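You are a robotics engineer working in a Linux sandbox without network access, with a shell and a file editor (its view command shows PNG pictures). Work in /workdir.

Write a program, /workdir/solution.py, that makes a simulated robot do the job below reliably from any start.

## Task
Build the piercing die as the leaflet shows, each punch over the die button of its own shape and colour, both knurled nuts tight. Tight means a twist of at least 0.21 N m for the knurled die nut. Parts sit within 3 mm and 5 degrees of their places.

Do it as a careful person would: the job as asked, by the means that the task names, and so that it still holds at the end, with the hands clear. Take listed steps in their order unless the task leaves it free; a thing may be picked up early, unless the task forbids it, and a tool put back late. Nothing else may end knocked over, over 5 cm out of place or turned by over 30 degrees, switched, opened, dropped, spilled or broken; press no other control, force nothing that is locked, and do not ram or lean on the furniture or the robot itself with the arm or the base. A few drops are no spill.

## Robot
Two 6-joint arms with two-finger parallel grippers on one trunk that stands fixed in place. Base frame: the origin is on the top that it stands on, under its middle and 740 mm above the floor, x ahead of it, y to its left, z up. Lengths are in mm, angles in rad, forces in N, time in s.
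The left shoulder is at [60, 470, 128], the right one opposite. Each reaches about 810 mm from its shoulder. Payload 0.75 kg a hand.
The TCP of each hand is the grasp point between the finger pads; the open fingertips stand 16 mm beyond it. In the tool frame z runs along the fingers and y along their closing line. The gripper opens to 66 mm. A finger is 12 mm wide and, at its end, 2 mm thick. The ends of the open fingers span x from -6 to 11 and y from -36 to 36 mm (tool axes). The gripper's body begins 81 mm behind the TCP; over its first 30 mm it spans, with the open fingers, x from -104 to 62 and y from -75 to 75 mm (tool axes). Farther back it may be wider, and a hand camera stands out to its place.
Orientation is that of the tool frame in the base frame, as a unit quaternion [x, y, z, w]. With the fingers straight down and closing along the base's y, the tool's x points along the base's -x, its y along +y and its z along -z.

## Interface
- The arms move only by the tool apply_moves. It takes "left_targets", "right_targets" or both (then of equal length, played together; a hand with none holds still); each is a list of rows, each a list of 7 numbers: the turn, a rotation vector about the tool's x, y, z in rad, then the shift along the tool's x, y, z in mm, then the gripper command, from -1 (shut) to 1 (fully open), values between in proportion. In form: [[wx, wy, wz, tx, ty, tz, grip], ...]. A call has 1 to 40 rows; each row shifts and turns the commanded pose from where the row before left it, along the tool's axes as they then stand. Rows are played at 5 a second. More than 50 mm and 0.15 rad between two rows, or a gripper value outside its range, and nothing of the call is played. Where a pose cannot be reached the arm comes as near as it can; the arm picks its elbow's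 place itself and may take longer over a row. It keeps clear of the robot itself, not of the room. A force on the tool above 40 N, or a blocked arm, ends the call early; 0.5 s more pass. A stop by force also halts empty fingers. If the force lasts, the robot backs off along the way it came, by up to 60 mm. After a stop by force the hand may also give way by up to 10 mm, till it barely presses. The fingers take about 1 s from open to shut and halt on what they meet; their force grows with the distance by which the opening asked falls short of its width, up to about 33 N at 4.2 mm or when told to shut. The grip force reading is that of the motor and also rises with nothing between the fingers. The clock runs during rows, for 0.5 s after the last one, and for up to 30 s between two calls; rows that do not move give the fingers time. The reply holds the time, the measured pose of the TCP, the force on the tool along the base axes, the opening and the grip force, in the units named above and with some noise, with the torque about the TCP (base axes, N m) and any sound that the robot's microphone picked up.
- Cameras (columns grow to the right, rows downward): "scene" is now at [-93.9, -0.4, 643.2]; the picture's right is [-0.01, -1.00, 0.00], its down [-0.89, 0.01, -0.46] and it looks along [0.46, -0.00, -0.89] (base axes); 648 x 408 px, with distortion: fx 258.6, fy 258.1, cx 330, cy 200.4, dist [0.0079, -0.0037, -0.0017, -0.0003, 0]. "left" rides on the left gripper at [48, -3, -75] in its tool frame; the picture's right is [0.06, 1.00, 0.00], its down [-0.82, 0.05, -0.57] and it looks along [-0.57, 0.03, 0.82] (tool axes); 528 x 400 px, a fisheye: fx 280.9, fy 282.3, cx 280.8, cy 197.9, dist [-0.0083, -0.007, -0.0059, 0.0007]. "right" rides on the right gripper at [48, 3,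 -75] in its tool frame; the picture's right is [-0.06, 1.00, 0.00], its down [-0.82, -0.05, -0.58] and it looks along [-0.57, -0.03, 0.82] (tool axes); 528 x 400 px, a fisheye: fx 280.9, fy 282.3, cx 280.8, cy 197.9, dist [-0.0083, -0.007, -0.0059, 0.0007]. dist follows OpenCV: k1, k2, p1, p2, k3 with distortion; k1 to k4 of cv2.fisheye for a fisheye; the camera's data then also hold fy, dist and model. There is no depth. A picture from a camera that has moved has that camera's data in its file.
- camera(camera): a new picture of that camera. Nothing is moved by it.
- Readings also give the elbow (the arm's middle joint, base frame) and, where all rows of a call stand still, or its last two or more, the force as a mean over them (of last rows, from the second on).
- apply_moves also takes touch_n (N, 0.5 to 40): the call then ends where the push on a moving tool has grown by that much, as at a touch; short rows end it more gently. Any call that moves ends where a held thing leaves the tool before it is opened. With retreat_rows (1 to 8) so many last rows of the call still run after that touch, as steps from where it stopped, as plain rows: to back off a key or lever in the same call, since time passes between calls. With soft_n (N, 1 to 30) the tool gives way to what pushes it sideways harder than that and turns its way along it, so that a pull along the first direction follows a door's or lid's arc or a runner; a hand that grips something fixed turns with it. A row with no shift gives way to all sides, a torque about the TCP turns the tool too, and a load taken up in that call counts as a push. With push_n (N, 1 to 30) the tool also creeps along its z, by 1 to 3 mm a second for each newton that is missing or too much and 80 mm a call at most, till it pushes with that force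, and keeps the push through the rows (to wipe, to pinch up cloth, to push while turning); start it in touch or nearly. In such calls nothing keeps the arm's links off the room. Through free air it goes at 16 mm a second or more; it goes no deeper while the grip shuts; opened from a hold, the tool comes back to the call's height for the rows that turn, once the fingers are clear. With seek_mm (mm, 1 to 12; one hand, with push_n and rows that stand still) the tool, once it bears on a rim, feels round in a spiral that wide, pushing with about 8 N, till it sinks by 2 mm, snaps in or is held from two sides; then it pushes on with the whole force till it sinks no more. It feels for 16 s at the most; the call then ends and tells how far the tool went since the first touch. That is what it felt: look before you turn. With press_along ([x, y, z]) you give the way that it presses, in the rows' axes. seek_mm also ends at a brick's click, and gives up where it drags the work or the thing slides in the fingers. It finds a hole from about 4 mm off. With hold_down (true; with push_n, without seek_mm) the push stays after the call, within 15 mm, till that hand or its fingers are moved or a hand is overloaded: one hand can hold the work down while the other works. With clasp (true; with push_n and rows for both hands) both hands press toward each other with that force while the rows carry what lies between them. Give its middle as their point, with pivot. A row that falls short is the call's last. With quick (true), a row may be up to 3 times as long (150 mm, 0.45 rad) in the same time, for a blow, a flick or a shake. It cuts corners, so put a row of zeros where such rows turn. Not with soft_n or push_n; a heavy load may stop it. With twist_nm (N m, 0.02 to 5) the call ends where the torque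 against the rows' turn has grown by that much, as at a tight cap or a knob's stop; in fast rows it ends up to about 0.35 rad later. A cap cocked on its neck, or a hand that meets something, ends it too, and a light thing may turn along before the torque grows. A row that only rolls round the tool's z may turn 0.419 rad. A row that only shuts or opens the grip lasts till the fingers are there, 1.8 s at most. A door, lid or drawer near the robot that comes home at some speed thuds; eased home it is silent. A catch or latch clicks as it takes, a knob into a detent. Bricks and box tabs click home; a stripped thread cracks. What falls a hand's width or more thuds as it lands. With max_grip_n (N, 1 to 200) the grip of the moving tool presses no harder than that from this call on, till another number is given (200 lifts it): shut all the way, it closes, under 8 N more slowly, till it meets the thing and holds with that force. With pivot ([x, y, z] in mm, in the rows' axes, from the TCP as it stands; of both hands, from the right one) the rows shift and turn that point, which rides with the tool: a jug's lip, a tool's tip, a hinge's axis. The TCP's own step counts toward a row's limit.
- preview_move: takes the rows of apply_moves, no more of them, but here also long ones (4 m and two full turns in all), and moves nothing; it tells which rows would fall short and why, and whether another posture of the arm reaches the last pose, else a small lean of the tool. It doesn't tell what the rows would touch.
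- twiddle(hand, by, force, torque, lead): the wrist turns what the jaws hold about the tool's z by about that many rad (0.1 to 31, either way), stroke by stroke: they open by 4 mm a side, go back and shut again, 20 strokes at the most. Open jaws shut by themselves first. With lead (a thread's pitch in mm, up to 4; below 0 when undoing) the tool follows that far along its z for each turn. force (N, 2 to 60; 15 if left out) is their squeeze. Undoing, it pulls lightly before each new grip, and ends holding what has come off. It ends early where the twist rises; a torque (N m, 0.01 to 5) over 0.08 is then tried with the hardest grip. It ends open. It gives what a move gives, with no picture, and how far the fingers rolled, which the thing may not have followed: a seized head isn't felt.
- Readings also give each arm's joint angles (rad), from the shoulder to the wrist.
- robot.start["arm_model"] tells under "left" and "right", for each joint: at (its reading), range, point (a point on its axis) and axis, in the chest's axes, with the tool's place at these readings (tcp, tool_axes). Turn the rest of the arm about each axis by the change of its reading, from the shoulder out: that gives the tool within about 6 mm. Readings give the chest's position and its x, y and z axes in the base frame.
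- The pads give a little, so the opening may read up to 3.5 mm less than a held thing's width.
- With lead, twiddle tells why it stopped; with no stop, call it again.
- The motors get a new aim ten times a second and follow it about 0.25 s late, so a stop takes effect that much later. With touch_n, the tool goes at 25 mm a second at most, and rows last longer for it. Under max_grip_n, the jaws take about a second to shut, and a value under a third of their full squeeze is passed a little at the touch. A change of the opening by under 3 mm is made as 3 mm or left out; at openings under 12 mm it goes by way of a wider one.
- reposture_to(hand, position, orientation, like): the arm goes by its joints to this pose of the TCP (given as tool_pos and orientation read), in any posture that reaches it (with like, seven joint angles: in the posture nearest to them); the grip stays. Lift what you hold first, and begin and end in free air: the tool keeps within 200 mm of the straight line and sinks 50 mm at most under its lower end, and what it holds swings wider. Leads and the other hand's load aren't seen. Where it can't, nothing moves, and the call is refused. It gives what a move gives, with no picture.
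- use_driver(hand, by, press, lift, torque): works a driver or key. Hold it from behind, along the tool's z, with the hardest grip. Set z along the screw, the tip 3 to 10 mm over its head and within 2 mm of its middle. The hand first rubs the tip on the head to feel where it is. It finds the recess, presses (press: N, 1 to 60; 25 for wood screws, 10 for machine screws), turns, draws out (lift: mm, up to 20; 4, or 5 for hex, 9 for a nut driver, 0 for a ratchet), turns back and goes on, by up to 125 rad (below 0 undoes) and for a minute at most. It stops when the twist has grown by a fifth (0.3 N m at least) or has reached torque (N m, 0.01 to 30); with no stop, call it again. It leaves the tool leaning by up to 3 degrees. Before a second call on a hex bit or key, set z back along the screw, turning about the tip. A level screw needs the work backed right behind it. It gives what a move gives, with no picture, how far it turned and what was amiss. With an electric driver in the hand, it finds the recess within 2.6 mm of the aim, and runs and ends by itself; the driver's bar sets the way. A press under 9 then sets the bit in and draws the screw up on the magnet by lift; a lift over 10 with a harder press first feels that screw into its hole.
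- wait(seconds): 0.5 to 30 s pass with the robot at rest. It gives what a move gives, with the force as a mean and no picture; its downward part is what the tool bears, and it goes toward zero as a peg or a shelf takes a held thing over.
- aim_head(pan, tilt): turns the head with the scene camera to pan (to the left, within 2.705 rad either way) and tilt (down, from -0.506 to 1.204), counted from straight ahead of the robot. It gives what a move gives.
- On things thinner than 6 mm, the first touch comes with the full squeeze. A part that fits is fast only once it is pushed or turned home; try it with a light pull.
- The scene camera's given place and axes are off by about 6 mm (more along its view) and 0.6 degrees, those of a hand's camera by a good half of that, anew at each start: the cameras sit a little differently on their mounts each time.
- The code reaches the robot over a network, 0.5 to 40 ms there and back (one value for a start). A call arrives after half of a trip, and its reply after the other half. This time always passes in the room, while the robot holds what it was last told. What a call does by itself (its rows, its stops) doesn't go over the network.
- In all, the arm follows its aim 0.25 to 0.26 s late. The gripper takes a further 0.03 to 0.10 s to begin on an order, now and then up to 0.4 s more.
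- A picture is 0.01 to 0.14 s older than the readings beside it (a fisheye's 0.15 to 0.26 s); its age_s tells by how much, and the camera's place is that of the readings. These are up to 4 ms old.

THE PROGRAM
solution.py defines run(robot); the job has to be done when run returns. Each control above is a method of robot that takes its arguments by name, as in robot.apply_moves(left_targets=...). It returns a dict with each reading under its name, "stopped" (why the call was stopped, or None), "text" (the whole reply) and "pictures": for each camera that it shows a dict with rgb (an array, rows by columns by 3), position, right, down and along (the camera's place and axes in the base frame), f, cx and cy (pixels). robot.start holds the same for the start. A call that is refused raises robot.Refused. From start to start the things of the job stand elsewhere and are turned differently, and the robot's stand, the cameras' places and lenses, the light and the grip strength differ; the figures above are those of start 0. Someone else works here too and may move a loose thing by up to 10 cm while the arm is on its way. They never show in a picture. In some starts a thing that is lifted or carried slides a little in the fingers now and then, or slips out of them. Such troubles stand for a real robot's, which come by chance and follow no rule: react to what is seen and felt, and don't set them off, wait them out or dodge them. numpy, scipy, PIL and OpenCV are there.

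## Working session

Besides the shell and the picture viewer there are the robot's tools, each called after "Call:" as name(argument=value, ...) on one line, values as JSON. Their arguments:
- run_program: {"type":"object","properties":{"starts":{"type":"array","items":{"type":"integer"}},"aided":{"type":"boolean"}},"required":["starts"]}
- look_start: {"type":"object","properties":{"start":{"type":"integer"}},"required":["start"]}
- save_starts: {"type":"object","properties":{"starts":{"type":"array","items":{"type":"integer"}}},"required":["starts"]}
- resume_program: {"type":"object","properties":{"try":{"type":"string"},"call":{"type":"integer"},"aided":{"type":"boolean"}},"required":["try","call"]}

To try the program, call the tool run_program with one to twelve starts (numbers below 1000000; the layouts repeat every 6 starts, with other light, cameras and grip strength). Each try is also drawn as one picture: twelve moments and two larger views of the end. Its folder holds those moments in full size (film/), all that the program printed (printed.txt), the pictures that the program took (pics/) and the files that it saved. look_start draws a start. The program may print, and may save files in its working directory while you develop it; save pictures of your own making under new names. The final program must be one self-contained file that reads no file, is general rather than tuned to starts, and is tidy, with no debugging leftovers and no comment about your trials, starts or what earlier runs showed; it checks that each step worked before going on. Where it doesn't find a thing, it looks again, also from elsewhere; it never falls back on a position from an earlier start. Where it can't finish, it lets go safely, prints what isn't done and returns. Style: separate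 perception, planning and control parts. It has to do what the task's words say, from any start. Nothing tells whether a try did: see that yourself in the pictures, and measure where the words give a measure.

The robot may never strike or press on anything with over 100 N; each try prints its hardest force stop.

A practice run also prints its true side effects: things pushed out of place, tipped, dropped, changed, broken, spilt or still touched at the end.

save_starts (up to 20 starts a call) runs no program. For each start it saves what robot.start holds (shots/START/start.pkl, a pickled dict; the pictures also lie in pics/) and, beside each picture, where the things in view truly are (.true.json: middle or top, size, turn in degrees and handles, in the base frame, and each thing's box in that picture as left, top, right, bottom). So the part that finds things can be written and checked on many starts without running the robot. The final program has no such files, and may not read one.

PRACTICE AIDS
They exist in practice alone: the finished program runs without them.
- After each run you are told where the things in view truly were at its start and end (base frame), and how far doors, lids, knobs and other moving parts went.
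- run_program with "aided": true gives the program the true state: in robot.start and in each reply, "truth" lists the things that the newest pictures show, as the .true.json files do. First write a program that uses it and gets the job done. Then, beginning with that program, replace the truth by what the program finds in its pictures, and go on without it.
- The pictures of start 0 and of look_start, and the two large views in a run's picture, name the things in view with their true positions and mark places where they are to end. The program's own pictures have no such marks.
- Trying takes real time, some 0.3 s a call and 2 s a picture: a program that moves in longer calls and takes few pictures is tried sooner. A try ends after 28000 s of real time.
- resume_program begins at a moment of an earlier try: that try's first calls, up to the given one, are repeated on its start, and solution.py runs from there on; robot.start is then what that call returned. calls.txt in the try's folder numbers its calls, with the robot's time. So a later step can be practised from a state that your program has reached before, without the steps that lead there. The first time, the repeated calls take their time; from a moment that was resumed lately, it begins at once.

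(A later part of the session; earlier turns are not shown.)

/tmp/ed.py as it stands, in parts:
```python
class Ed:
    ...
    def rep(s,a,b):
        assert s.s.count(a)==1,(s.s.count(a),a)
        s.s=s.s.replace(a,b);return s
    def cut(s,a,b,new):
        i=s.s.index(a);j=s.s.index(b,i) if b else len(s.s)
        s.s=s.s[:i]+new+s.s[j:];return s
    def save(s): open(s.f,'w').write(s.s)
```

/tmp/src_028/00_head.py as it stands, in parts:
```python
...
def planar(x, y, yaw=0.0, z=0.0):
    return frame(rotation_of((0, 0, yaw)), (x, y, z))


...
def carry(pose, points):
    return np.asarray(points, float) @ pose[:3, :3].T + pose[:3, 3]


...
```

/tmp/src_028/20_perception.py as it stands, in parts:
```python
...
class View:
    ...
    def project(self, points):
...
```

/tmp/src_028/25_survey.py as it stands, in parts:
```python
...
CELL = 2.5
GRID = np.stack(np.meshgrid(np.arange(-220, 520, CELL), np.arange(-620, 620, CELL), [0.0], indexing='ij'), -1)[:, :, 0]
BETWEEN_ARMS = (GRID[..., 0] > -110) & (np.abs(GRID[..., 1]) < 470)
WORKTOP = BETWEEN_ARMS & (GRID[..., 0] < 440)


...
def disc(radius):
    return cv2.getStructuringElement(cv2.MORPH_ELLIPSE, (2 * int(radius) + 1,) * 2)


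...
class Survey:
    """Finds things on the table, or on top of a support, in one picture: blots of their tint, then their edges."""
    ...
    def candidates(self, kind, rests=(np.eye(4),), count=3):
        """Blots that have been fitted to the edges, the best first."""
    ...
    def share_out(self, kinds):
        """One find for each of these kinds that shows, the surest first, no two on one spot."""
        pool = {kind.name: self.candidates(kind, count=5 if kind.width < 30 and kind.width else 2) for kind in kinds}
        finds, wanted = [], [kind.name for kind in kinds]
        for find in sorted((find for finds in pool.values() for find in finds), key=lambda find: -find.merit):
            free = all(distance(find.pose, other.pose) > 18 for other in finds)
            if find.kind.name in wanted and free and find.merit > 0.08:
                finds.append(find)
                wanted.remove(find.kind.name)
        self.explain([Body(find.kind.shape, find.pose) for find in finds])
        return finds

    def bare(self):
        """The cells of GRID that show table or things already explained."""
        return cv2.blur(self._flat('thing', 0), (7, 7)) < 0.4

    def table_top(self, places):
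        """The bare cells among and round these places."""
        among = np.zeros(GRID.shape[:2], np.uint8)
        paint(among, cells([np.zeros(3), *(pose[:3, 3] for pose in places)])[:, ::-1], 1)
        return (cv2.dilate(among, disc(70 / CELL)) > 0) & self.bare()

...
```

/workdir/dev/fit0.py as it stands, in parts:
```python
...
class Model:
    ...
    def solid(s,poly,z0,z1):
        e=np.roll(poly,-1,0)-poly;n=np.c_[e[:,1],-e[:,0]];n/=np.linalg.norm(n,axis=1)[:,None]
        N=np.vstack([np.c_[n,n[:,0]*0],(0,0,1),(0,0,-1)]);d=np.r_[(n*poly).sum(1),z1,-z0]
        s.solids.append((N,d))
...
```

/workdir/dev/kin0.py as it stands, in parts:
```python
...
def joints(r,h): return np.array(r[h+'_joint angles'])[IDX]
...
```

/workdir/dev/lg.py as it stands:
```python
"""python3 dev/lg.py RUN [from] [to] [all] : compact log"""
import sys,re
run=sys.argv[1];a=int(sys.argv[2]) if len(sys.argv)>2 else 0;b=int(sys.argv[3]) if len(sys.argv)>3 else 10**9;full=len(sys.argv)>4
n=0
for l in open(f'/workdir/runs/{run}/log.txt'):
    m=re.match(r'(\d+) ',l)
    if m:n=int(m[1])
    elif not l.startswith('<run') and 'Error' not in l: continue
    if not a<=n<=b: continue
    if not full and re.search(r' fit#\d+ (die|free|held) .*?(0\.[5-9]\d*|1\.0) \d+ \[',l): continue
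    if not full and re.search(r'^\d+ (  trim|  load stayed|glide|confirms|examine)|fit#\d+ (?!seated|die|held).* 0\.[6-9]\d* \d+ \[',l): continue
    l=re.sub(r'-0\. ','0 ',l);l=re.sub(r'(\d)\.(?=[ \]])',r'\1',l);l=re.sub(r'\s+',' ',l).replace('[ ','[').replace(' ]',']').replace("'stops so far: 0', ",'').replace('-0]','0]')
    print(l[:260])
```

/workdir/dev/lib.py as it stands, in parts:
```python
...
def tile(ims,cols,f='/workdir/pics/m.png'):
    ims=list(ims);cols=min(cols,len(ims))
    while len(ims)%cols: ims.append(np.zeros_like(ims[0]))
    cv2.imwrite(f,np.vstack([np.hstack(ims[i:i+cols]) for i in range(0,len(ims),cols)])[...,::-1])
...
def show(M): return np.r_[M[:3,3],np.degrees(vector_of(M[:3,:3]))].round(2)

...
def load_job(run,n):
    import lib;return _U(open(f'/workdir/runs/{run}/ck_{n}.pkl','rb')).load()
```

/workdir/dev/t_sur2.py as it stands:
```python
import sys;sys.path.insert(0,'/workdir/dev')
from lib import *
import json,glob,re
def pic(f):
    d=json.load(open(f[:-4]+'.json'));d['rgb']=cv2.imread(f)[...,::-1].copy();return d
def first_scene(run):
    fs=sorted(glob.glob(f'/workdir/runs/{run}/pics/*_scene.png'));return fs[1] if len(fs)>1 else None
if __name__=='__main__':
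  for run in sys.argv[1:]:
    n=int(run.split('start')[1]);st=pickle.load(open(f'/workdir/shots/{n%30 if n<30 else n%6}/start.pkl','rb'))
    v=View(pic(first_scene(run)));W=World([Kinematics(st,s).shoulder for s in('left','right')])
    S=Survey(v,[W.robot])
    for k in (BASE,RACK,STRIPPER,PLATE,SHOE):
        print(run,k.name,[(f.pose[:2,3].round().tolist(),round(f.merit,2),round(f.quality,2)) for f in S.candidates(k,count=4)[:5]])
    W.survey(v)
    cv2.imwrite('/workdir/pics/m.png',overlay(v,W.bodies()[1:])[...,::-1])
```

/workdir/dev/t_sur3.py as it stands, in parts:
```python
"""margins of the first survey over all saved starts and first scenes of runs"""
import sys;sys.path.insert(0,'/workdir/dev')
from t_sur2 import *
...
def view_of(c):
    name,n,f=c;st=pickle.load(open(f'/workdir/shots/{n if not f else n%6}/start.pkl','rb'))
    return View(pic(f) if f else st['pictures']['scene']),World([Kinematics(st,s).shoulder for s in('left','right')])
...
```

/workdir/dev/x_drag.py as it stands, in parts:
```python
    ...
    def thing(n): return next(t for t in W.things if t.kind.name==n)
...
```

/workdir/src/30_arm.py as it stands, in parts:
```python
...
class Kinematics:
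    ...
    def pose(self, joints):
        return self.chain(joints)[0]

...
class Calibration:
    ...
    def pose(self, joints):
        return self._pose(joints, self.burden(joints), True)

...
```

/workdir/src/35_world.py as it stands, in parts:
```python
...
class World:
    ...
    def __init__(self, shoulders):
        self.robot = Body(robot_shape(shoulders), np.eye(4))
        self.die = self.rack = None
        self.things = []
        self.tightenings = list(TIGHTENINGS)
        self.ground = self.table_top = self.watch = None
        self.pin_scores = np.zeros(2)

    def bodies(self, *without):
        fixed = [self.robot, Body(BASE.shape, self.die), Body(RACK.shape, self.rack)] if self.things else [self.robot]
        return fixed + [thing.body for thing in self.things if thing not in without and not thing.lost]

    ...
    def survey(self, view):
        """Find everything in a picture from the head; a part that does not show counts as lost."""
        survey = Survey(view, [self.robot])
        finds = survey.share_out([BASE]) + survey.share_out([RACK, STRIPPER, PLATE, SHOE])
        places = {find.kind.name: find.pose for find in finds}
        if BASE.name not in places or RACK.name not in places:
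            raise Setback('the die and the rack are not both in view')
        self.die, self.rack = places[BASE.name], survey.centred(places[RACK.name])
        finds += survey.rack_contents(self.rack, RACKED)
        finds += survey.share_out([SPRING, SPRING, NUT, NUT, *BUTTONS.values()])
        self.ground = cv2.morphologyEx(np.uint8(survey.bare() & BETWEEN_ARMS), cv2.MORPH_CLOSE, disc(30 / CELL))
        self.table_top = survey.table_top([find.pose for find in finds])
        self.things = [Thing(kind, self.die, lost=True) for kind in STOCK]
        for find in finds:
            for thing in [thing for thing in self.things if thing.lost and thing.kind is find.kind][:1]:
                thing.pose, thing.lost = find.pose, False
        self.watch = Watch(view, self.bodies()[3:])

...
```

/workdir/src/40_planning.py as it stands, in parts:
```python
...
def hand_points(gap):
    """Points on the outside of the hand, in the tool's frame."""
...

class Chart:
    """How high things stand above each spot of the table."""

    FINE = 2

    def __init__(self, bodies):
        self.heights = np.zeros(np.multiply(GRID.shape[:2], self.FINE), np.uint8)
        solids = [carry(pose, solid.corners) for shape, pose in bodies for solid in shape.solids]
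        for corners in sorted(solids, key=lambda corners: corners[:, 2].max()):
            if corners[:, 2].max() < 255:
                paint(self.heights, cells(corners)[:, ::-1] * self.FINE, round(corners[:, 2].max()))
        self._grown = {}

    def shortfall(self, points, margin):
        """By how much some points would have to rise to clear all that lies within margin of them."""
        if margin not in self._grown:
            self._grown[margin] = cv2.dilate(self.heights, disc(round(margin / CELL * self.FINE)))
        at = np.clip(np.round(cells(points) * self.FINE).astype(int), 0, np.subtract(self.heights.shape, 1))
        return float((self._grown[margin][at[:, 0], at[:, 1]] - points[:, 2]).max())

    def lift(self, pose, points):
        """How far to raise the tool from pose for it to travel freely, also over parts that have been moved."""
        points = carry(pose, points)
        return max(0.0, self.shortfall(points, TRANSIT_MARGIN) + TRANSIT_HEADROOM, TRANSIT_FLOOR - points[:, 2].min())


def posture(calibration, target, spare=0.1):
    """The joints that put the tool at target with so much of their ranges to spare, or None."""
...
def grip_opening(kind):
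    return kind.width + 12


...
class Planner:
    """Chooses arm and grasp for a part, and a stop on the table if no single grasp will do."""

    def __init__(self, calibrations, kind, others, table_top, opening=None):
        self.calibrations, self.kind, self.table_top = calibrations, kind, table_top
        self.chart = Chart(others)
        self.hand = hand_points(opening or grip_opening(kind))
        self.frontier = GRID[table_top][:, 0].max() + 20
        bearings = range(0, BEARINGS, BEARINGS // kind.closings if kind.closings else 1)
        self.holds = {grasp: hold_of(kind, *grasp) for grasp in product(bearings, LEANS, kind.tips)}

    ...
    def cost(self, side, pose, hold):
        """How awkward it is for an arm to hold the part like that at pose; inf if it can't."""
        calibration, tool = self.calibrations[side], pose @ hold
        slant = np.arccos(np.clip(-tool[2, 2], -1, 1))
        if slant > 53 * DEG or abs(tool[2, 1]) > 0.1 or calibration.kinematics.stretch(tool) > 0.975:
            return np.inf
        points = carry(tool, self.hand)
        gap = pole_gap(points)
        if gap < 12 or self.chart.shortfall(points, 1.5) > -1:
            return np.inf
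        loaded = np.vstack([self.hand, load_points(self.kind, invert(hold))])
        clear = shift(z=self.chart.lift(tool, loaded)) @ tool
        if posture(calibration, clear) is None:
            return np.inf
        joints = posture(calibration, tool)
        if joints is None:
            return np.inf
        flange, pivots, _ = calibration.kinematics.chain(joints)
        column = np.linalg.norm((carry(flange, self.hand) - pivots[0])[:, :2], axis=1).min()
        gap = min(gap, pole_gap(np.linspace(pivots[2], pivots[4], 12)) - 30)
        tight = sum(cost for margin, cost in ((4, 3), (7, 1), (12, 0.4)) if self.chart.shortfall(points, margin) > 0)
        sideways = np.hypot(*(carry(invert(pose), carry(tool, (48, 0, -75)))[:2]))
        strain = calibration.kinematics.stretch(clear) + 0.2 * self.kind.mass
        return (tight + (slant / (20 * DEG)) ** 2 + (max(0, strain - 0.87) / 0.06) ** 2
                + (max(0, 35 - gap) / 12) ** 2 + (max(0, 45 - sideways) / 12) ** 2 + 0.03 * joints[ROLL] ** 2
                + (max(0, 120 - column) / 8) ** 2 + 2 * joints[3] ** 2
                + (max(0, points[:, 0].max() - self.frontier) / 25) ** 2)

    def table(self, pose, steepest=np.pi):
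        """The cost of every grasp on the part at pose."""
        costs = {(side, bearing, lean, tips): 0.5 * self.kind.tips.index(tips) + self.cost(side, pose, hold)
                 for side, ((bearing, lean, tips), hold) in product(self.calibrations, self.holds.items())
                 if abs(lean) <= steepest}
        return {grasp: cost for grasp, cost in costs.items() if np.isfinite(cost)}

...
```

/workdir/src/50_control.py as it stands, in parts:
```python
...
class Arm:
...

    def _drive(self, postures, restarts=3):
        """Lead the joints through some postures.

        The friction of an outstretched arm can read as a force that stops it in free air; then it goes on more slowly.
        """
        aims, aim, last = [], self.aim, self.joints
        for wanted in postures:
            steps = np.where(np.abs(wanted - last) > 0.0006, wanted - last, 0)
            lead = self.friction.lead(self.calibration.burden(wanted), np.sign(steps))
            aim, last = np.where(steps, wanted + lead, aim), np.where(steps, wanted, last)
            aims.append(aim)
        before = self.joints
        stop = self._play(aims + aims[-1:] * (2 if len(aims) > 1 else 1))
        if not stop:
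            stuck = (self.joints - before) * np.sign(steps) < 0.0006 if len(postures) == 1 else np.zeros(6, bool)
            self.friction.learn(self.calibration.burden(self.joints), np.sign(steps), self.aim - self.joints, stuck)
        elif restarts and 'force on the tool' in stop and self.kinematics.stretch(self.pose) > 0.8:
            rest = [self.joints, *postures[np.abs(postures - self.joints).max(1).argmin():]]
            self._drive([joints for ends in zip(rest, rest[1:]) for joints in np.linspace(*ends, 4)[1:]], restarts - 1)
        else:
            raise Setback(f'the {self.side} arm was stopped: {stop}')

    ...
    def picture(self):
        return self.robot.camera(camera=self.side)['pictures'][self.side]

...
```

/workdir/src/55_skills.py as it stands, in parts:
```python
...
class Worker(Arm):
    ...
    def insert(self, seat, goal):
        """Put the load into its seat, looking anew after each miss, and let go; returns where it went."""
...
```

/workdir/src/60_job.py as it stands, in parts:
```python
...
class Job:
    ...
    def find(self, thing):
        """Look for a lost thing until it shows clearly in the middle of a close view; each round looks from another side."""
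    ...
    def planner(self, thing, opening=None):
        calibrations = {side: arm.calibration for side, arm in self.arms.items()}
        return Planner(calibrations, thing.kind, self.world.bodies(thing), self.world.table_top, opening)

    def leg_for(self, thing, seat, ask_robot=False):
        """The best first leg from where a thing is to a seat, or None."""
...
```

Call:
run_program(starts=[1005])

```text
start 1005: the program crashed; ended at 16 s after 18 calls; force stops 0; side effects: none; picture: runs/033_start1005/film.png
truly, at the start (base frame, mm): die pillar middle [230.0, 355.0, 56.0], turned -90.0 degrees; die pillar middle [230.0, 317.0, 56.0], turned -90.0 degrees; round die button middle [58.0, 159.0, 10.0], turned -92.0 degrees; diamond die button middle [170.0, 209.0, 10.0], turned -110.0 degrees; cross die button middle [183.0, 268.0, 10.0], turned -85.0 degrees; bronze stripper middle [-21.0, 260.0, 5.0], turned -89.0 degrees; pillar spring middle [104.0, 166.0, 23.0], turned -75.0 degrees; pillar spring middle [71.0, 78.0, 23.0], turned -91.0 degrees; punch plate middle [147.0, -282.0, 23.0], turned -89.0 degrees; round piercing punch middle [230.0, 235.0, 30.0], turned -90.0 degrees; diamond piercing punch middle [230.0, 193.0, 30.0], turned -90.0 degrees; cross piercing punch middle [230.0, 277.0, 30.0], turned -90.0 degrees; top shoe middle [277.0, -211.0, 17.0], turned -76.0 degrees; knurled die nut middle [45.0, -101.0, 10.0], turned 76.0 degrees; knurled die nut middle [62.0, -266.0, 10.0], turned 110.0 degrees; screw carton middle [545.0, 460.0, 30.0], turned -85.0 degrees
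truly, at the end (base frame, mm): die pillar middle [230.0, 355.0, 56.0], turned -90.0 degrees; die pillar middle [230.0, 317.0, 56.0], turned -90.0 degrees; round die button middle [58.0, 159.0, 10.0], turned -92.0 degrees; diamond die button middle [170.0, 209.0, 10.0], turned -110.0 degrees; cross die button middle [183.0, 268.0, 10.0], turned -85.0 degrees; bronze stripper middle [-21.0, 260.0, 5.0], turned -89.0 degrees; pillar spring middle [104.0, 166.0, 23.0], turned -75.0 degrees; pillar spring middle [71.0, 78.0, 23.0], turned -91.0 degrees; punch plate middle [147.0, -282.0, 23.0], turned -89.0 degrees; round piercing punch middle [230.0, 235.0, 30.0], turned -90.0 degrees; diamond piercing punch middle [230.0, 193.0, 30.0], turned -90.0 degrees; cross piercing punch middle [230.0, 277.0, 30.0], turned -90.0 degrees; top shoe middle [277.0, -211.0, 17.0], turned -76.0 degrees; knurled die nut middle [45.0, -101.0, 10.0], turned 76.0 degrees; knurled die nut middle [62.0, -266.0, 10.0], turned 110.0 degrees; screw carton middle [545.0, 460.0, 30.0], turned -85.0 degrees
start 255.0 {'age_s': 0.039}
again 255.0 {'age_s': 0.022}
again 255.0 {'age_s': 0.036}
again 255.0 {'age_s': 0.049}
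0.3 1.1 254.0 {'age_s': 0.036}
0 0.8 254.0 {'age_s': 0.029}
0 1.2 255.0 {'age_s': 0.049}
-0.3 1.1 255.0 {'age_s': 0.033}
0 0.3 229.0 {'age_s': 0.045}
0 1.1 255.0 {'age_s': 0.035}
Traceback (most recent call last):
  File "solution.py", line 9, in run
    raise RuntimeError('probe only')
RuntimeError: probe only
```

```bash
cd /workdir; ls runs | tail -4; python3 dev/lg.py 029_start29 | grep -E "SABOTAGE|TRUE|FOUND|SETBACK|lost aim|leg |DRAG|CHECKP" | cut -c1-230 | tail -42
```

```text
029_start26
029_start27
029_start29
033_start1005
1021 CHECKPOINT fitting the diamond punch robot 1301s real 1610s 
1025 TRUE [([54.0, 105.0, 10.0], -85.0, 86)] die [155.4 -56.7 0 0 0 -90.1] 
1035 FOUND diamond punch [50 100 9] 83 [26.2 106.6 6.1 42.9 71.9 23.1] 
1037 DRAG diamond punch left [24.15 6.47 0] [51.7 105.4 38.3 -6.4 8.6 73.1] 
1046 SETBACK the diamond punch cannot be taken to its place from where it lay 
1049 CHECKPOINT fitting the diamond punch robot 1367s real 1669s 
1053 TRUE [([73.0, 113.0, 9.0], -100.0, 82)] die [155.4 -56.7 0 0 0 -90.1] 
1058 FOUND diamond punch [69 106 9] 83 [45.2 114 6.1 43.9 71.2 21.8] 
1059 leg diamond punch left [270 45 6.1 73.9 39.9 -27.2] 34.8 [90.3 99.1 24 -1.1 -6.9 -18.3] 
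1096 leg diamond punch right [300 -30 0 0 0 89.9] 27.5 [281.6 -11 20.4 29.3 36 -74.4] 
1129 leg diamond punch right final 0.3 [296.6 -30 58 0 0 179.9] 
1185 CHECKPOINT fitting the cross punch robot 1548s real 1877s 
1188 leg cross punch left final 3.4 [227.3 224.7 64.5 -13.1 -17 -74.3] 
1213 SABOTAGE cross punch 5 [238.1 149.1 85.9 0.1 0.5 89.1] 
1215 SETBACK the cross punch has slipped out of the fingers 
1218 CHECKPOINT fitting the cross punch robot 1588s real 1914s 
1222 TRUE [([276.0, 156.0, 10.0], -93.0, 85)] die [155.4 -56.7 0 0 0 -90.1] 
1231 FOUND cross punch [272 150 10] 86 [247.6 151.2 7.9 2.4 85.5 -2.6] 
1232 leg cross punch left [300 -30 0 0 0 -0.1] 58.3 [305.2 148 19.7 1.3 45.5 -3] 
1240 lost aim ['stops so far: 1, the hardest at 40 N', 'stopped in row 2 (left hand): the force on the tool passed its limit at 40 N (the readings are from after the stop); the commanded pose is now the measured one'] 
1243 lost aim ['stops so far: 2, the hardest at 40 N', 'stopped in row 3 (left hand): the force on the tool passed its limit at 40 N (the readings are from after the stop); the commanded pose is now the measured one'] 
1246 lost aim ['stops so far: 3, the hardest at 40 N', 'stopped in row 5 (left hand): the force on the tool passed its limit at 40 N (the readings are from after the stop); the commanded pose is now the measured one'] 
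1249 lost aim ['stops so far: 4, the hardest at 40 N', 'stopped in row 17 (left hand): the force on the tool passed its limit at 40 N (the readings are from after the stop); the commanded pose is now the measured one'] 
1251 SETBACK the left arm was stopped: stopped in row 17 (left hand): the force on the tool passed its limit at 40 N (the readings are from after the stop); the commanded pose is now the measured one 
1254 CHECKPOINT fitting the cross punch robot 1642s real 1970s 
1255 leg cross punch left [300 -30 0 0 0 -0.1] 58.0 [304.8 148.1 19.7 1.2 45.5 -2.9] 
1260 lost aim ['stops so far: 5, the hardest at 49 N', 'stopped in row 2 (left hand): the force on the tool passed its limit at 49 N (the readings are from after the stop); the commanded pose is now the measured one'] 
1263 lost aim ['stops so far: 6, the hardest at 49 N', 'stopped in row 3 (left hand): the force on the tool passed its limit at 40 N (the readings are from after the stop); the commanded pose is now the measured one'] 
1266 lost aim ['stops so far: 7, the hardest at 49 N', 'stopped in row 6 (left hand): the force on the tool passed its limit at 40 N (the readings are from after the stop); the commanded pose is now the measured one'] 
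1269 lost aim ['stops so far: 8, the hardest at 49 N', 'stopped in row 9 (left hand): the force on the tool passed its limit at 40 N (the readings are from after the stop); the commanded pose is now the measured one'] 
1271 SETBACK the left arm was stopped: stopped in row 9 (left hand): the force on the tool passed its limit at 40 N (the readings are from after the stop); the commanded pose is now the measured one 
1274 CHECKPOINT fitting the cross punch robot 1666s real 1993s 
1275 leg cross punch left [300 -30 0 0 0 -0.1] 58.1 [304.8 148 19.7 1.3 45.5 -3.1] 
1278 lost aim ['stops so far: 9, the hardest at 50 N', 'stopped in row 8 (left hand): the force on the tool passed its limit at 50 N (the readings are from after the stop); the commanded pose is now the measured one'] 
1281 lost aim ['stops so far: 10, the hardest at 50 N', 'stopped in row 15 (left hand): the force on the tool passed its limit at 50 N (the readings are from after the stop); the commanded pose is now the measured one'] 
1284 lost aim ['stops so far: 11, the hardest at 50 N', 'stopped in row 39 (left hand): the force on the tool passed its limit at 48 N (the readings are from after the stop); the commanded pose is now the measured one'] 
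1289 lost aim ['stops so far: 12, the hardest at 50 N', 'stopped in row 14 (left hand): the force on the tool passed its limit at 48 N (the readings are from after the stop); the commanded pose is now the measured one'] 
1291 SETBACK the left arm was stopped: stopped in row 14 (left hand): the force on the tool passed its limit at 48 N (the readings are from after the stop); the commanded pose is now the measured one 
1294 CHECKPOINT fitting the cross punch robot 1715s real 2036s 
1295 leg cross punch left [255 0 0 0 0 -90.1] 63.3 [300.1 148.2 24.6 68.4 -1.9 163.2] 
1331 leg cross punch right final 0.4 [251.7 0.9 58 0 0 164.9] 
1400 CHECKPOINT fitting the top shoe robot 1848s real 2200s 
```

View /workdir/runs/029_start29/film.png

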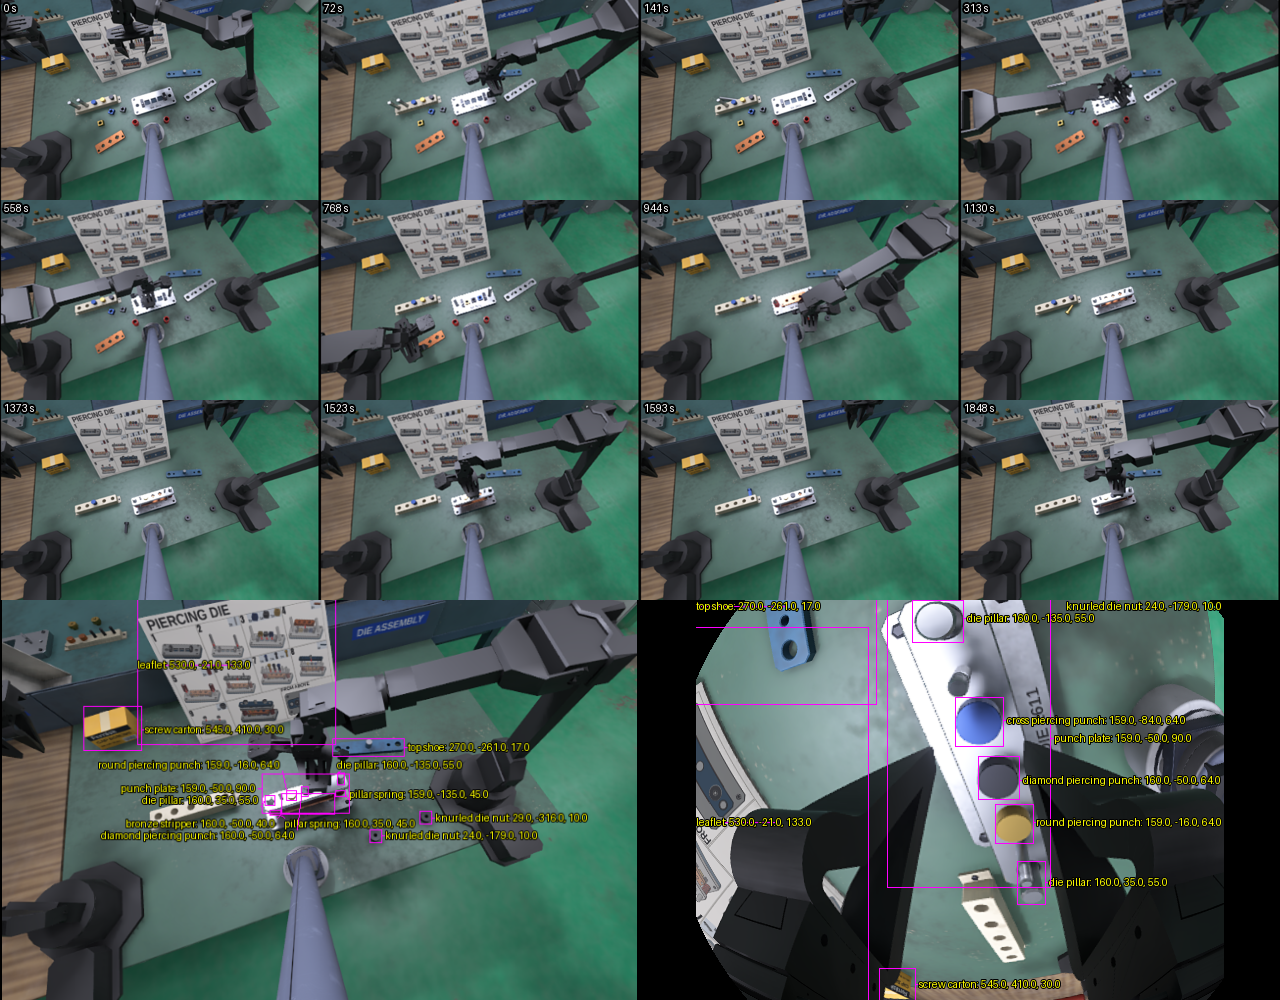

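```bash
cd /workdir; cat > /tmp/a.py <<'E'
import sys;sys.path.insert(0,'/workdir/dev')
from t_sur3 import *
for n in range(6):
    for f in glob.glob(f'shots/{n}/pics/*.true.json')+glob.glob(f'shots/{n+6}/pics/*.true.json'):
        t=json.load(open(f));t=t if isinstance(t,list) else t.get('things',t)
        L=[s for s in t if 'leaflet' in s['name']]
        if L: print(n,{k:v for k,v in L[0].items() if k!='box'});break
ims=[]
for n in (0,7,2,1003,1014,29):
    v,W=view_of(('s',n,None));S=Survey(v,[W.robot]);pre=S.bare();W.survey(v)
    top=cv2.remap(v.picture['rgb'],v.project(GRID).astype(np.float32),None,cv2.INTER_LINEAR)
    big=1-cv2.morphologyEx(np.uint8(pre),cv2.MORPH_CLOSE,disc(70/CELL))
    for m,c in ((W.ground,(255,0,255)),(big,(255,255,0))): cv2.drawContours(top,cv2.findContours(m,cv2.RETR_LIST,cv2.CHAIN_APPROX_NONE)[0],-1,c,1)
    ims.append(put(top[::-1,::-1].copy(),str(n)))
tile(ims,3)
E
python3 /tmp/a.py
```

```text
2 {'name': 'leaflet', 'centre': [485.0, 66.0, 133.0], 'size': [420.0, 193.0, 265.0], 'yaw': -96.0, 'tilt': 0, 'foot_top_z': [0.0, 265.0]}
4 {'name': 'leaflet', 'centre': [461.0, 158.0, 133.0], 'size': [420.0, 193.0, 265.0], 'yaw': -100.0, 'tilt': 0, 'foot_top_z': [0.0, 265.0]}
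5 {'name': 'leaflet', 'centre': [472.0, -13.0, 133.0], 'size': [420.0, 193.0, 265.0], 'yaw': -85.0, 'tilt': 0, 'foot_top_z': [0.0, 265.0]}
```

View /workdir/pics/m.png

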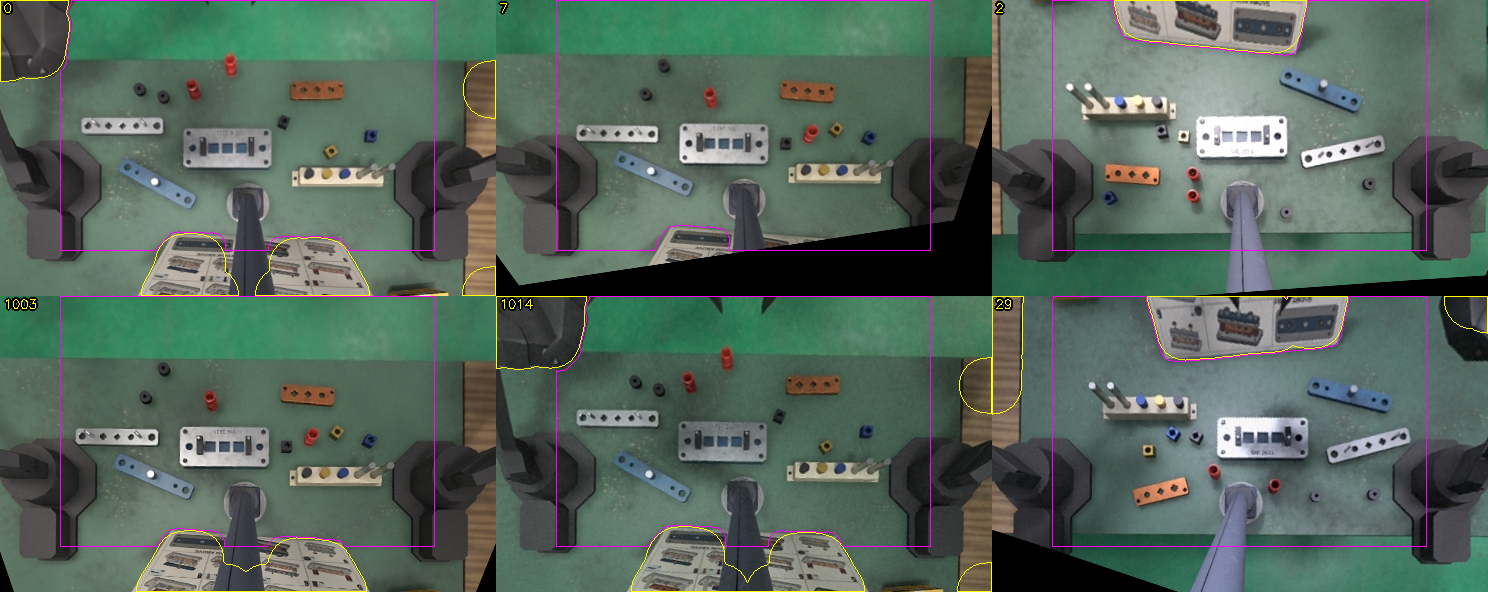

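```bash
cd /workdir; for r in runs/02[5-9]_start*; do python3 dev/lg.py $(basename $r) 0 9999 all 2>/dev/null | grep -B1 -E "lost aim" | grep -v "^--" | cut -c1-90 | grep -v rebase | sed "s/^/$(basename $r) /" | head -8; done | head -50; cat dev/ed.py; grep -n "frontier\|Chart(\|Planner(" src/*.py dev/*.py | cut -c1-150
```

```text
025_start18 458 home 29 [0.58 -0.94 2.03] [0.1 -0.2 -0.1] lead [0 75 18 20 18 -1] F [3 16 35] 
025_start18 459 lost aim ['stops so far: 1, the hardest at 40 N', 'stopped in row 4 (right hand): the 
025_start18 481 fit#74 held stripper 0.74 184 [0.4 -1.3 0 0 0 0.1] 
025_start18 484 lost aim ['stops so far: 1, the hardest at 40 N', 'stopped in row 6 (right hand): the 
025_start20 466 home 25 [-0.2 -1.03 0.62] [-0.5 -0.1 -0.1] lead [-2 46 20 16 15 -8] F [3 -16 31] 
025_start20 467 lost aim ['stops so far: 1, the hardest at 40 N', 'stopped in row 4 (left hand): the f
025_start20 952 glide -4.0 [-0.9 0.26 -25.03] [-0.4 -0.2 0] lead [-3 -34 -1 -2 -1 -3] F [5 -9 -7] 
025_start20 953 lost aim ['stops so far: 1, the hardest at 40 N', 'stopped in row 2 (left hand): the h
026_start19 275 fit#46 held round button 0.84 137 [0.2 -0.2 0 0 0 0.1] 
026_start19 278 lost aim ['stopped in row 7 (right hand): the held thing left the tool; the commanded 
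026_start22 1052 glide 8.0 [0.5 1.42 -2.27] [-0.2 -0.2 0.2] lead [-4 -103 -28 22 -12 -3] F [1 5 -22] 
026_start22 1053 lost aim ['stopped in row 4 (right hand): the held thing left the tool; the commanded
026_start22 1438 fit#255 guide punch plate 0.77 24 [-0.9 0 0 0 0 -0.1] 
026_start22 1439 lost aim ['stops so far: 1, the hardest at 40 N', 'stopped in row 2 (right hand): the
026_start22 1440 SETBACK the right arm was stopped: stopped in row 2 (right hand): the force on the to
026_start22 1443 lost aim ['stops so far: 2, the hardest at 40 N', 'stopped in row 6 (right hand): the
026_start22 1446 lost aim ['stops so far: 3, the hardest at 40 N', 'stopped in row 7 (right hand): the
026_start22 1449 lost aim ['stops so far: 4, the hardest at 40 N', 'stopped in row 5 (right hand): the
026_start23 506 home 16 [0.06 -0.93 0.47] [-0.4 0 0.2] lead [-1 36 36 10 4 -3] F [3 -15 21] 
026_start23 507 lost aim ['stops so far: 1, the hardest at 40 N', 'stopped in row 4 (left hand): the f
027_start21 396 fit#103 pillar 0.85 65 [-9.8 -0.7 0.4 0 0 0.1] 
027_start21 399 lost aim ['stops so far: 1, the hardest at 40 N', 'stopped in row 37 (right hand): the
027_start22 89 free 0.92 [0.35 -0.19 -0.11] [-0.1 0.2 0.2] lead [0 -14 -19 19 1 -2] F [-8 -27 -14] 
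027_start22 90 lost aim ['stops so far: 1, the hardest at 40 N', 'stopped in row 3 (right hand): the f
027_start22 92 lost aim ['stops so far: 2, the hardest at 40 N', 'stopped in row 4 (right hand): the f
027_start22 94 lost aim ['stops so far: 3, the hardest at 40 N', 'stopped in row 5 (right hand): the f
027_start22 96 lost aim ['stops so far: 4, the hardest at 40 N', 'stopped in row 4 (right hand): the f
027_start22 98 lost aim ['stops so far: 5, the hardest at 40 N', 'stopped in row 5 (right hand): the f
028_start30 534 home 21 [0.26 -1.05 0.59] [-0.2 0 0.1] lead [2 40 33 16 1 2] F [2 16 26] 
028_start30 535 lost aim ['stops so far: 1, the hardest at 40 N', 'stopped in row 4 (right hand): the 
028_start31 305 home 21 [-0.41 0.02 0.5] [0.2 0 0] lead [-1 45 15 17 14 -5] F [-1 6 24] 
028_start31 306 lost aim ['stops so far: 1, the hardest at 40 N', 'stopped in row 3 (right hand): the 
028_start31 1452 turned [154.2 -2.3 107.2] roll 2.48 lag 8 twist 0.02 F [-2 -12 0] 27.0 
028_start31 1455 lost aim ['stops so far: 2, the hardest at 40 N', 'stopped in row 18 (right hand): th
028_start31 2060 turned [162.8 -2.1 120.6] roll -1.65 lag 6 twist 0.03 F [1 2 3] 25.9 
028_start31 2061 lost aim ['stops so far: 2, the hardest at 40 N', 'stopped in row 1 (right hand): the
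028_start31 2390 turned [162 -4.2 109.2] roll 1.77 lag 17 twist 0.07 F [4 -4 8] 24.3 
028_start31 2391 lost aim ['stops so far: 2, the hardest at 40 N', 'stopped in row 1 (right hand): the
028_start32 393 fit#61 held diamond button 0.66 149 [0.1 0.1 0 0 0 0.1] 
028_start32 396 lost aim ['stopped in row 8 (left hand): the held thing left the tool; the commanded p
028_start35 543 home 29 [0.51 2.29 2.09] [0.3 0.1 0.1] lead [-1 66 35 11 8 -3] F [1 -12 31] 
028_start35 544 lost aim ['stops so far: 1, the hardest at 40 N', 'stopped in row 4 (left hand): the f
029_start29 1238 fit#238 cross punch 0.8 317 [0 0.2 0 0 0 0.1] 
029_start29 1240 lost aim ['stops so far: 1, the hardest at 40 N', 'stopped in row 2 (left hand): the 
029_start29 1243 lost aim ['stops so far: 2, the hardest at 40 N', 'stopped in row 3 (left hand): the 
029_start29 1246 lost aim ['stops so far: 3, the hardest at 40 N', 'stopped in row 5 (left hand): the 
029_start29 1249 lost aim ['stops so far: 4, the hardest at 40 N', 'stopped in row 17 (left hand): the
029_start29 1259 fit#240 cross punch 0.82 315 [0 -0.1 -0.3 0 0 -0.1] 
029_start29 1260 lost aim ['stops so far: 5, the hardest at 49 N', 'stopped in row 2 (left hand): the 
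029_start29 1263 lost aim ['stops so far: 6, the hardest at 49 N', 'stopped in row 3 (left hand): the 
class Ed:
    def __init__(s,f): s.f='/workdir/src/'+f;s.s=open(s.f).read()
    def rep(s,a,b):
        assert s.s.count(a)==1,(s.s.count(a),a)
        s.s=s.s.replace(a,b);return s
    def cut(s,a,b,new):
        i=s.s.index(a);j=s.s.index(b,i) if b else len(s.s)
        s.s=s.s[:i]+new+s.s[j:];return s
    def save(s): open(s.f,'w').write(s.s)
src/40_planning.py:171:        self.chart = Chart(others)
src/40_planning.py:173:        self.frontier = GRID[table_top][:, 0].max() + 20
src/40_planning.py:208:                + (max(0, points[:, 0].max() - self.frontier) / 25) ** 2)
src/55_skills.py:33:        chart = Chart(self.world.bodies(self.load))
src/55_skills.py:63:        target = shift(z=max(0, Chart(self.world.bodies()).shortfall(points, TRANSIT_MARGIN) + 12)) @ target
src/55_skills.py:123:        return Planner({self.side: self.calibration}, self.load.kind, self.world.bodies(self.load), self.world.table_top)
src/60_job.py:91:        return Planner(calibrations, thing.kind, self.world.bodies(thing), self.world.table_top, opening)
dev/t_plan.py:18:                ch=Chart(W.bodies(thing));pts=np.vstack([hand_points(30),load_points(thing.kind,invert(leg.hold))])
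```

```bash
cd /workdir; cat > /tmp/e.py <<'E'
import sys;sys.path.insert(0,'/workdir/dev')
from ed import Ed
e=Ed('25_survey.py')
e.rep("""BETWEEN_ARMS = (GRID[..., 0] > -110) & (np.abs(GRID[..., 1]) < 470)
WORKTOP = BETWEEN_ARMS & (GRID[..., 0] < 440)
""","""BETWEEN_ARMS = np.abs(GRID[..., 1]) < 470
IN_FRONT = BETWEEN_ARMS & (GRID[..., 0] > -110)
WORKTOP = IN_FRONT & (GRID[..., 0] < 440)
""")
e.rep("self.candidates(kind, count=5 if kind.width < 30 and kind.width else 2)","self.candidates(kind, count=5)")
e.rep('''    def table_top(self, places):''','''    def open_ground(self, width):
        """The cells of GRID that are bare, or lie under something of less than that width."""
        return cv2.morphologyEx(np.uint8(self.bare() & IN_FRONT), cv2.MORPH_CLOSE, disc(width / 2 / CELL)) > 0

    def table_top(self, places):''')
e.save()
e=Ed('35_world.py')
e.rep("""        self.ground = self.table_top = self.watch = None
""","""        self.ground, self.table_top, self.watch = IN_FRONT, None, None
""")
e.rep("""        survey = Survey(view, [self.robot])
""","""        survey = Survey(view, [self.robot])
        survey.ground = WORKTOP & survey.open_ground(150)
""")
e.rep("""        self.ground = cv2.morphologyEx(np.uint8(survey.bare() & BETWEEN_ARMS), cv2.MORPH_CLOSE, disc(30 / CELL))
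        self.table_top = survey.table_top([find.pose for find in finds])
""","""        self.ground, self.table_top = survey.open_ground(60), survey.table_top([find.pose for find in finds])
""")
e.save()
e=Ed('40_planning.py')
e.cut('''class Chart:''','''        for corners in sorted''','''class Chart:
    """How high things stand above each spot of the table.

    Whatever borders the open ground is taken to lean back from the work as steeply as the leaflet does.
    """

    FINE = 2

    def __init__(self, world, *without):
        border = BETWEEN_ARMS & ~world.ground
        depth = np.cumsum(border, axis=0) * CELL
        slopes = np.minimum(2.2 * np.abs(depth - depth[len(depth) // 2]) + 10, 255) * border
        self.heights = np.kron(slopes, np.ones((self.FINE, self.FINE))).astype(np.uint8)
        solids = [carry(pose, solid.corners) for shape, pose in world.bodies(*without) for solid in shape.solids]
''')
e.cut('''    def __init__(self, calibrations, kind, others''','''        bearings = range''','''    def __init__(self, calibrations, world, thing, opening=None):
        kind = thing.kind
        self.calibrations, self.kind, self.table_top = calibrations, kind, world.table_top
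        self.chart = Chart(world, thing)
        self.hand = hand_points(opening or grip_opening(kind))
''')
e.rep('''2 * joints[3] ** 2
                + (max(0, points[:, 0].max() - self.frontier) / 25) ** 2)''','''2 * joints[3] ** 2)''')
e.save()
e=Ed('50_control.py');e.rep('restarts=3','restarts=2').save()
e=Ed('55_skills.py')
e.rep('Chart(self.world.bodies(self.load))','Chart(self.world, self.load)').rep('Chart(self.world.bodies())','Chart(self.world)')
e.rep('self.load.kind, self.world.bodies(self.load), self.world.table_top)','self.world, self.load)').save()
Ed('60_job.py').rep('''        calibrations = {side: arm.calibration for side, arm in self.arms.items()}
        return Planner(calibrations, thing.kind, self.world.bodies(thing), self.world.table_top, opening)''','''        return Planner({side: arm.calibration for side, arm in self.arms.items()}, self.world, thing, opening)''').save()
E
cat dev/t_plan.py; python3 dev/t_plan.py 0,1,2,3,4,5 > /tmp/plan_before.txt 2>&1; python3 /tmp/e.py; sed -i 's/Chart(W.bodies(thing))/Chart(W,thing)/' dev/t_plan.py; python3 dev/t_plan.py 0,1,2,3,4,5 > /tmp/plan_after.txt 2>&1; diff <(sed 's/[0-9.]*s / /' /tmp/plan_before.txt) <(sed 's/[0-9.]*s / /' /tmp/plan_after.txt) | cut -c1-200 | head -40; head -3 /tmp/plan_after.txt
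```

```text
import sys;sys.path.insert(0,'/workdir/dev')
from lib import *
class R:
    class Refused(Exception):pass
for n in map(int,sys.argv[1].split(',')):
    r=R();r.start=pickle.load(open(f'/workdir/shots/{n}/start.pkl','rb'));job=Job(r);W=job.world;W.survey(View(r.start['pictures']['scene']))
    if (n%6<2)!=(heading(W.die)>0):W.die=W.die@turn(z=np.pi)
    print('start',n,show(W.die))
    for a in job.arms.values():a.calibration.centre=W.die;a.joints=posture(a.calibration,planar(300,380*a.sign,0,260)@DOWN)
    for seats in STEPS:
        left=list(seats)
        while left:
            t=time.time();thing,seat=job.next_pair(left);left=[s for s in left if s is not seat];out=''
            for _ in range(3):
                leg=job.leg_for(thing,seat)
                if not leg: out+=' NO PLAN';break
                T=thing.pose@leg.hold;G=leg.goal@leg.hold;a=job.arms[leg.side]
                ch=Chart(W.bodies(thing));pts=np.vstack([hand_points(30),load_points(thing.kind,invert(leg.hold))])
                rt=next(routes(a.calibration,shift(z=20+W.depth_of(thing))@T,shift(z=seat.entry+20)@G,ch,pts),None)
                col=np.linalg.norm(carry(T,hand_points(40))[:,:2]-a.kinematics.points[0,:2],axis=1).min();out+=f' | {leg.side[0]} {leg.cost:.1f} col {col:.0f} at {show(thing.pose)[:2].round()} yaw {heading(T)/DEG:.0f}->{heading(G)/DEG:.0f} lean {180-tilt(T)/DEG:.0f} route {rt and len(rt)}'+('' if leg.final else f' RELAY')
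                thing.pose=leg.goal
                if leg.final:break
            thing.seat=seat;thing.pose=W.die@seat.place
            print(f'  {thing.kind.name[:9]:9s} {time.time()-t:.0f}s'+out)
31c31
<   nut        | l 0.0 col 315 at [328. 202.] yaw -60->-75 lean 0 route 21
---
>   nut        | l 0.0 col 317 at [328. 202.] yaw -45->-75 lean 0 route 21
77c77
<   cros pun 0s | l 0.3 col 149 at [223. 320.] yaw -90->-90 lean 0 route 22
---
>   cros pun 0s | l 0.3 col 153 at [223. 320.] yaw -0->-90 lean 0 route 22
80c80
<   nut        | r 17.0 col 251 at [-12. -92.] yaw -90->-90 lean 10 route 67 RELAY | l 2.0 col 446 at [255.   0.] yaw -90->-75 lean 0 route 21
---
>   nut        | r 14.5 col 251 at [-12. -92.] yaw -90->-60 lean 10 route 65 RELAY | l 0.1 col 377 at [255.  60.] yaw 30->-75 lean 0 route 25
start 0 [140.35  48.5   -0.     0.     0.    89.92]
  pillar    16s | r 2.8 col 110 at [  71. -303.] yaw 120->75 lean 0 route 26
  pillar    5s | r 5.1 col 134 at [  71. -263.] yaw -120->75 lean 20 route 45
```

```bash
cd /workdir; cat > /tmp/a.py <<'E'
import sys;sys.path.insert(0,'/workdir/dev')
from lib import *
job=load_job('029_start29',1254);W=job.world;W.ground=W.ground>0
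th=[t for t in W.things if t.kind.name=='cross punch'][0];seat=STEPS[5][2];th.shunned=[]
for a in job.arms.values():a.joints=posture(a.calibration,planar(300,380*a.sign,0,260)@DOWN)
leg=job.leg_for(th,seat);print(leg.side,leg.cost,show(th.pose@leg.hold@DOWN),show(leg.goal))
ch=Chart(W,th);cv2.imwrite('pics/m.png',ch.heights[::-1,::-1])
E
python3 /tmp/a.py; OMP_NUM_THREADS=1 python3 dev/t_sur3.py
```

```text
left 33.03972799773889 [288.62 148.92  23.21  -6.95   0.18 176.82] [240.     0.     7.9  -42.21  77.81  45.66]
103
shot1005 SETBACK the die and the rack are not both in view
033_start1005 SETBACK the die and the rack are not both in view
```

View /workdir/pics/m.png

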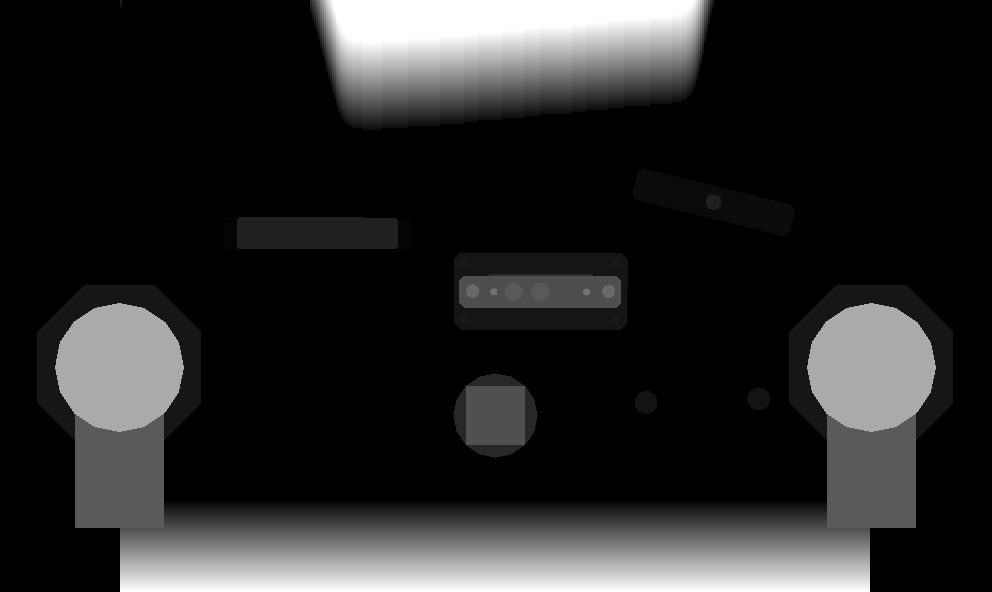

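```bash
cd /workdir; python3 dev/lg.py 029_start24 | grep -E "SABOTAGE|TRUE|FOUND|SETBACK|lost aim|leg |DRAG|MISS" | cut -c1-170 | tail -62
```

```text
914 MISS 0 
970 leg diamond punch right final 1.1 [73.8 -138.9 64 7.9 -7.8 90] 
995 SABOTAGE diamond punch 8 [75.9 -111.8 175.4 0.8 0.2 89.9] 
997 SETBACK the diamond punch has slipped out of the fingers 
1004 TRUE [([79.0, -81.0, 9.0], 120.0, 82)] die [141.7 51.9 0 0 0 90.4] 
1009 FOUND diamond punch [82 -80 9] 83 [59.4 -89.2 6.1 17.1 85.5 54.6] 
1011 DRAG diamond punch right [96.59 -25.88 0] [84.7 -85.4 38.3 5.9 8.8 -67.5] 
1020 SETBACK the diamond punch cannot be taken to its place from where it lay 
1027 TRUE [([167.0, -99.0, 9.0], 122.0, 84)] die [141.7 51.9 0 0 0 90.4] 
1032 FOUND diamond punch [170 -97 9] 83 [147.3 -106.9 6.1 16.5 85.7 55.3] 
1033 leg diamond punch right [240 0 0 0 0 -179.6] 24.7 [199.9 -84.4 20.4 -8.7 42.4 22.1] 
1070 leg diamond punch left final 0.2 [243.4 0 58 0 0 0.4] 
1125 MISS 0 
1160 MISS 1 
1195 MISS 2 
1225 MISS 3 
1263 MISS 4 
1301 MISS 5 
1334 MISS 6 
1362 MISS 7 
1363 SETBACK the diamond punch does not go in 
1384 leg diamond punch left final 0.0 [152.4 237.6 58 0 0 -45] 
1438 MISS 0 
1472 MISS 1 
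1506 MISS 2 
1544 MISS 3 
1566 MISS 4 
1598 MISS 5 
1627 MISS 6 
1660 MISS 7 
1661 SETBACK the diamond punch does not go in 
1681 leg diamond punch left final 0.0 [195.9 251.7 58 0 0 -75] 
1733 MISS 0 
1764 MISS 1 
1800 MISS 2 
1838 MISS 3 
1874 MISS 4 
1899 MISS 5 
1905 SETBACK the diamond punch has slid too far in the fingers 
1925 leg diamond punch left final 0.0 [226.7 297.1 58 0 0 -60] 
1929 SETBACK the diamond punch is not where it was 
1936 TRUE [([226.0, 287.0, 9.0], -130.0, 82)] die [141.7 51.9 0 0 0 90.4] 
1942 FOUND diamond punch [226 290 9] 83 [208.9 308.5 6.1 60.1 57.3 -2.2] 
1943 leg diamond punch left [240 0 0 0 0 -89.6] 26.8 [246.3 267.4 22 13.7 31 -46.4] 
1979 leg diamond punch left final 0.2 [243.3 -0.9 58 0 0 -14.6] 
2040 MISS 0 
2101 leg cross punch right final 2.8 [74.2 -222.7 64.5 15.7 -15.7 89.3] 
2106 leg cross punch right final 2.8 [74.1 -227.5 64.5 15.7 -15.7 89.3] 
2129 SABOTAGE cross punch 5 [81.3 -159.7 90.9 0.4 0.2 89.9] 
2131 SETBACK the cross punch has slipped out of the fingers 
2138 TRUE [([-8.0, -74.0, 10.0], 0.0, 85)] die [141.7 51.9 0 0 0 90.4] 
2284 SETBACK the cross punch is nowhere to be seen 
2291 TRUE [([-8.0, -74.0, 10.0], 0.0, 85)] die [141.7 51.9 0 0 0 90.4] 
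2433 SETBACK the cross punch is nowhere to be seen 
2440 TRUE [([-8.0, -74.0, 10.0], 0.0, 85)] die [141.7 51.9 0 0 0 90.4] 
2599 SETBACK the cross punch is nowhere to be seen 
2606 TRUE [([-8.0, -74.0, 10.0], 0.0, 85)] die [141.7 51.9 0 0 0 90.4] 
2747 SETBACK the cross punch is nowhere to be seen 
2754 TRUE [([-8.0, -74.0, 10.0], 0.0, 85)] die [141.7 51.9 0 0 0 90.4] 
2904 SETBACK the cross punch is nowhere to be seen 
2911 TRUE [([-8.0, -74.0, 10.0], 0.0, 85)] die [141.7 51.9 0 0 0 90.4] 
3055 SETBACK the cross punch is nowhere to be seen 
```

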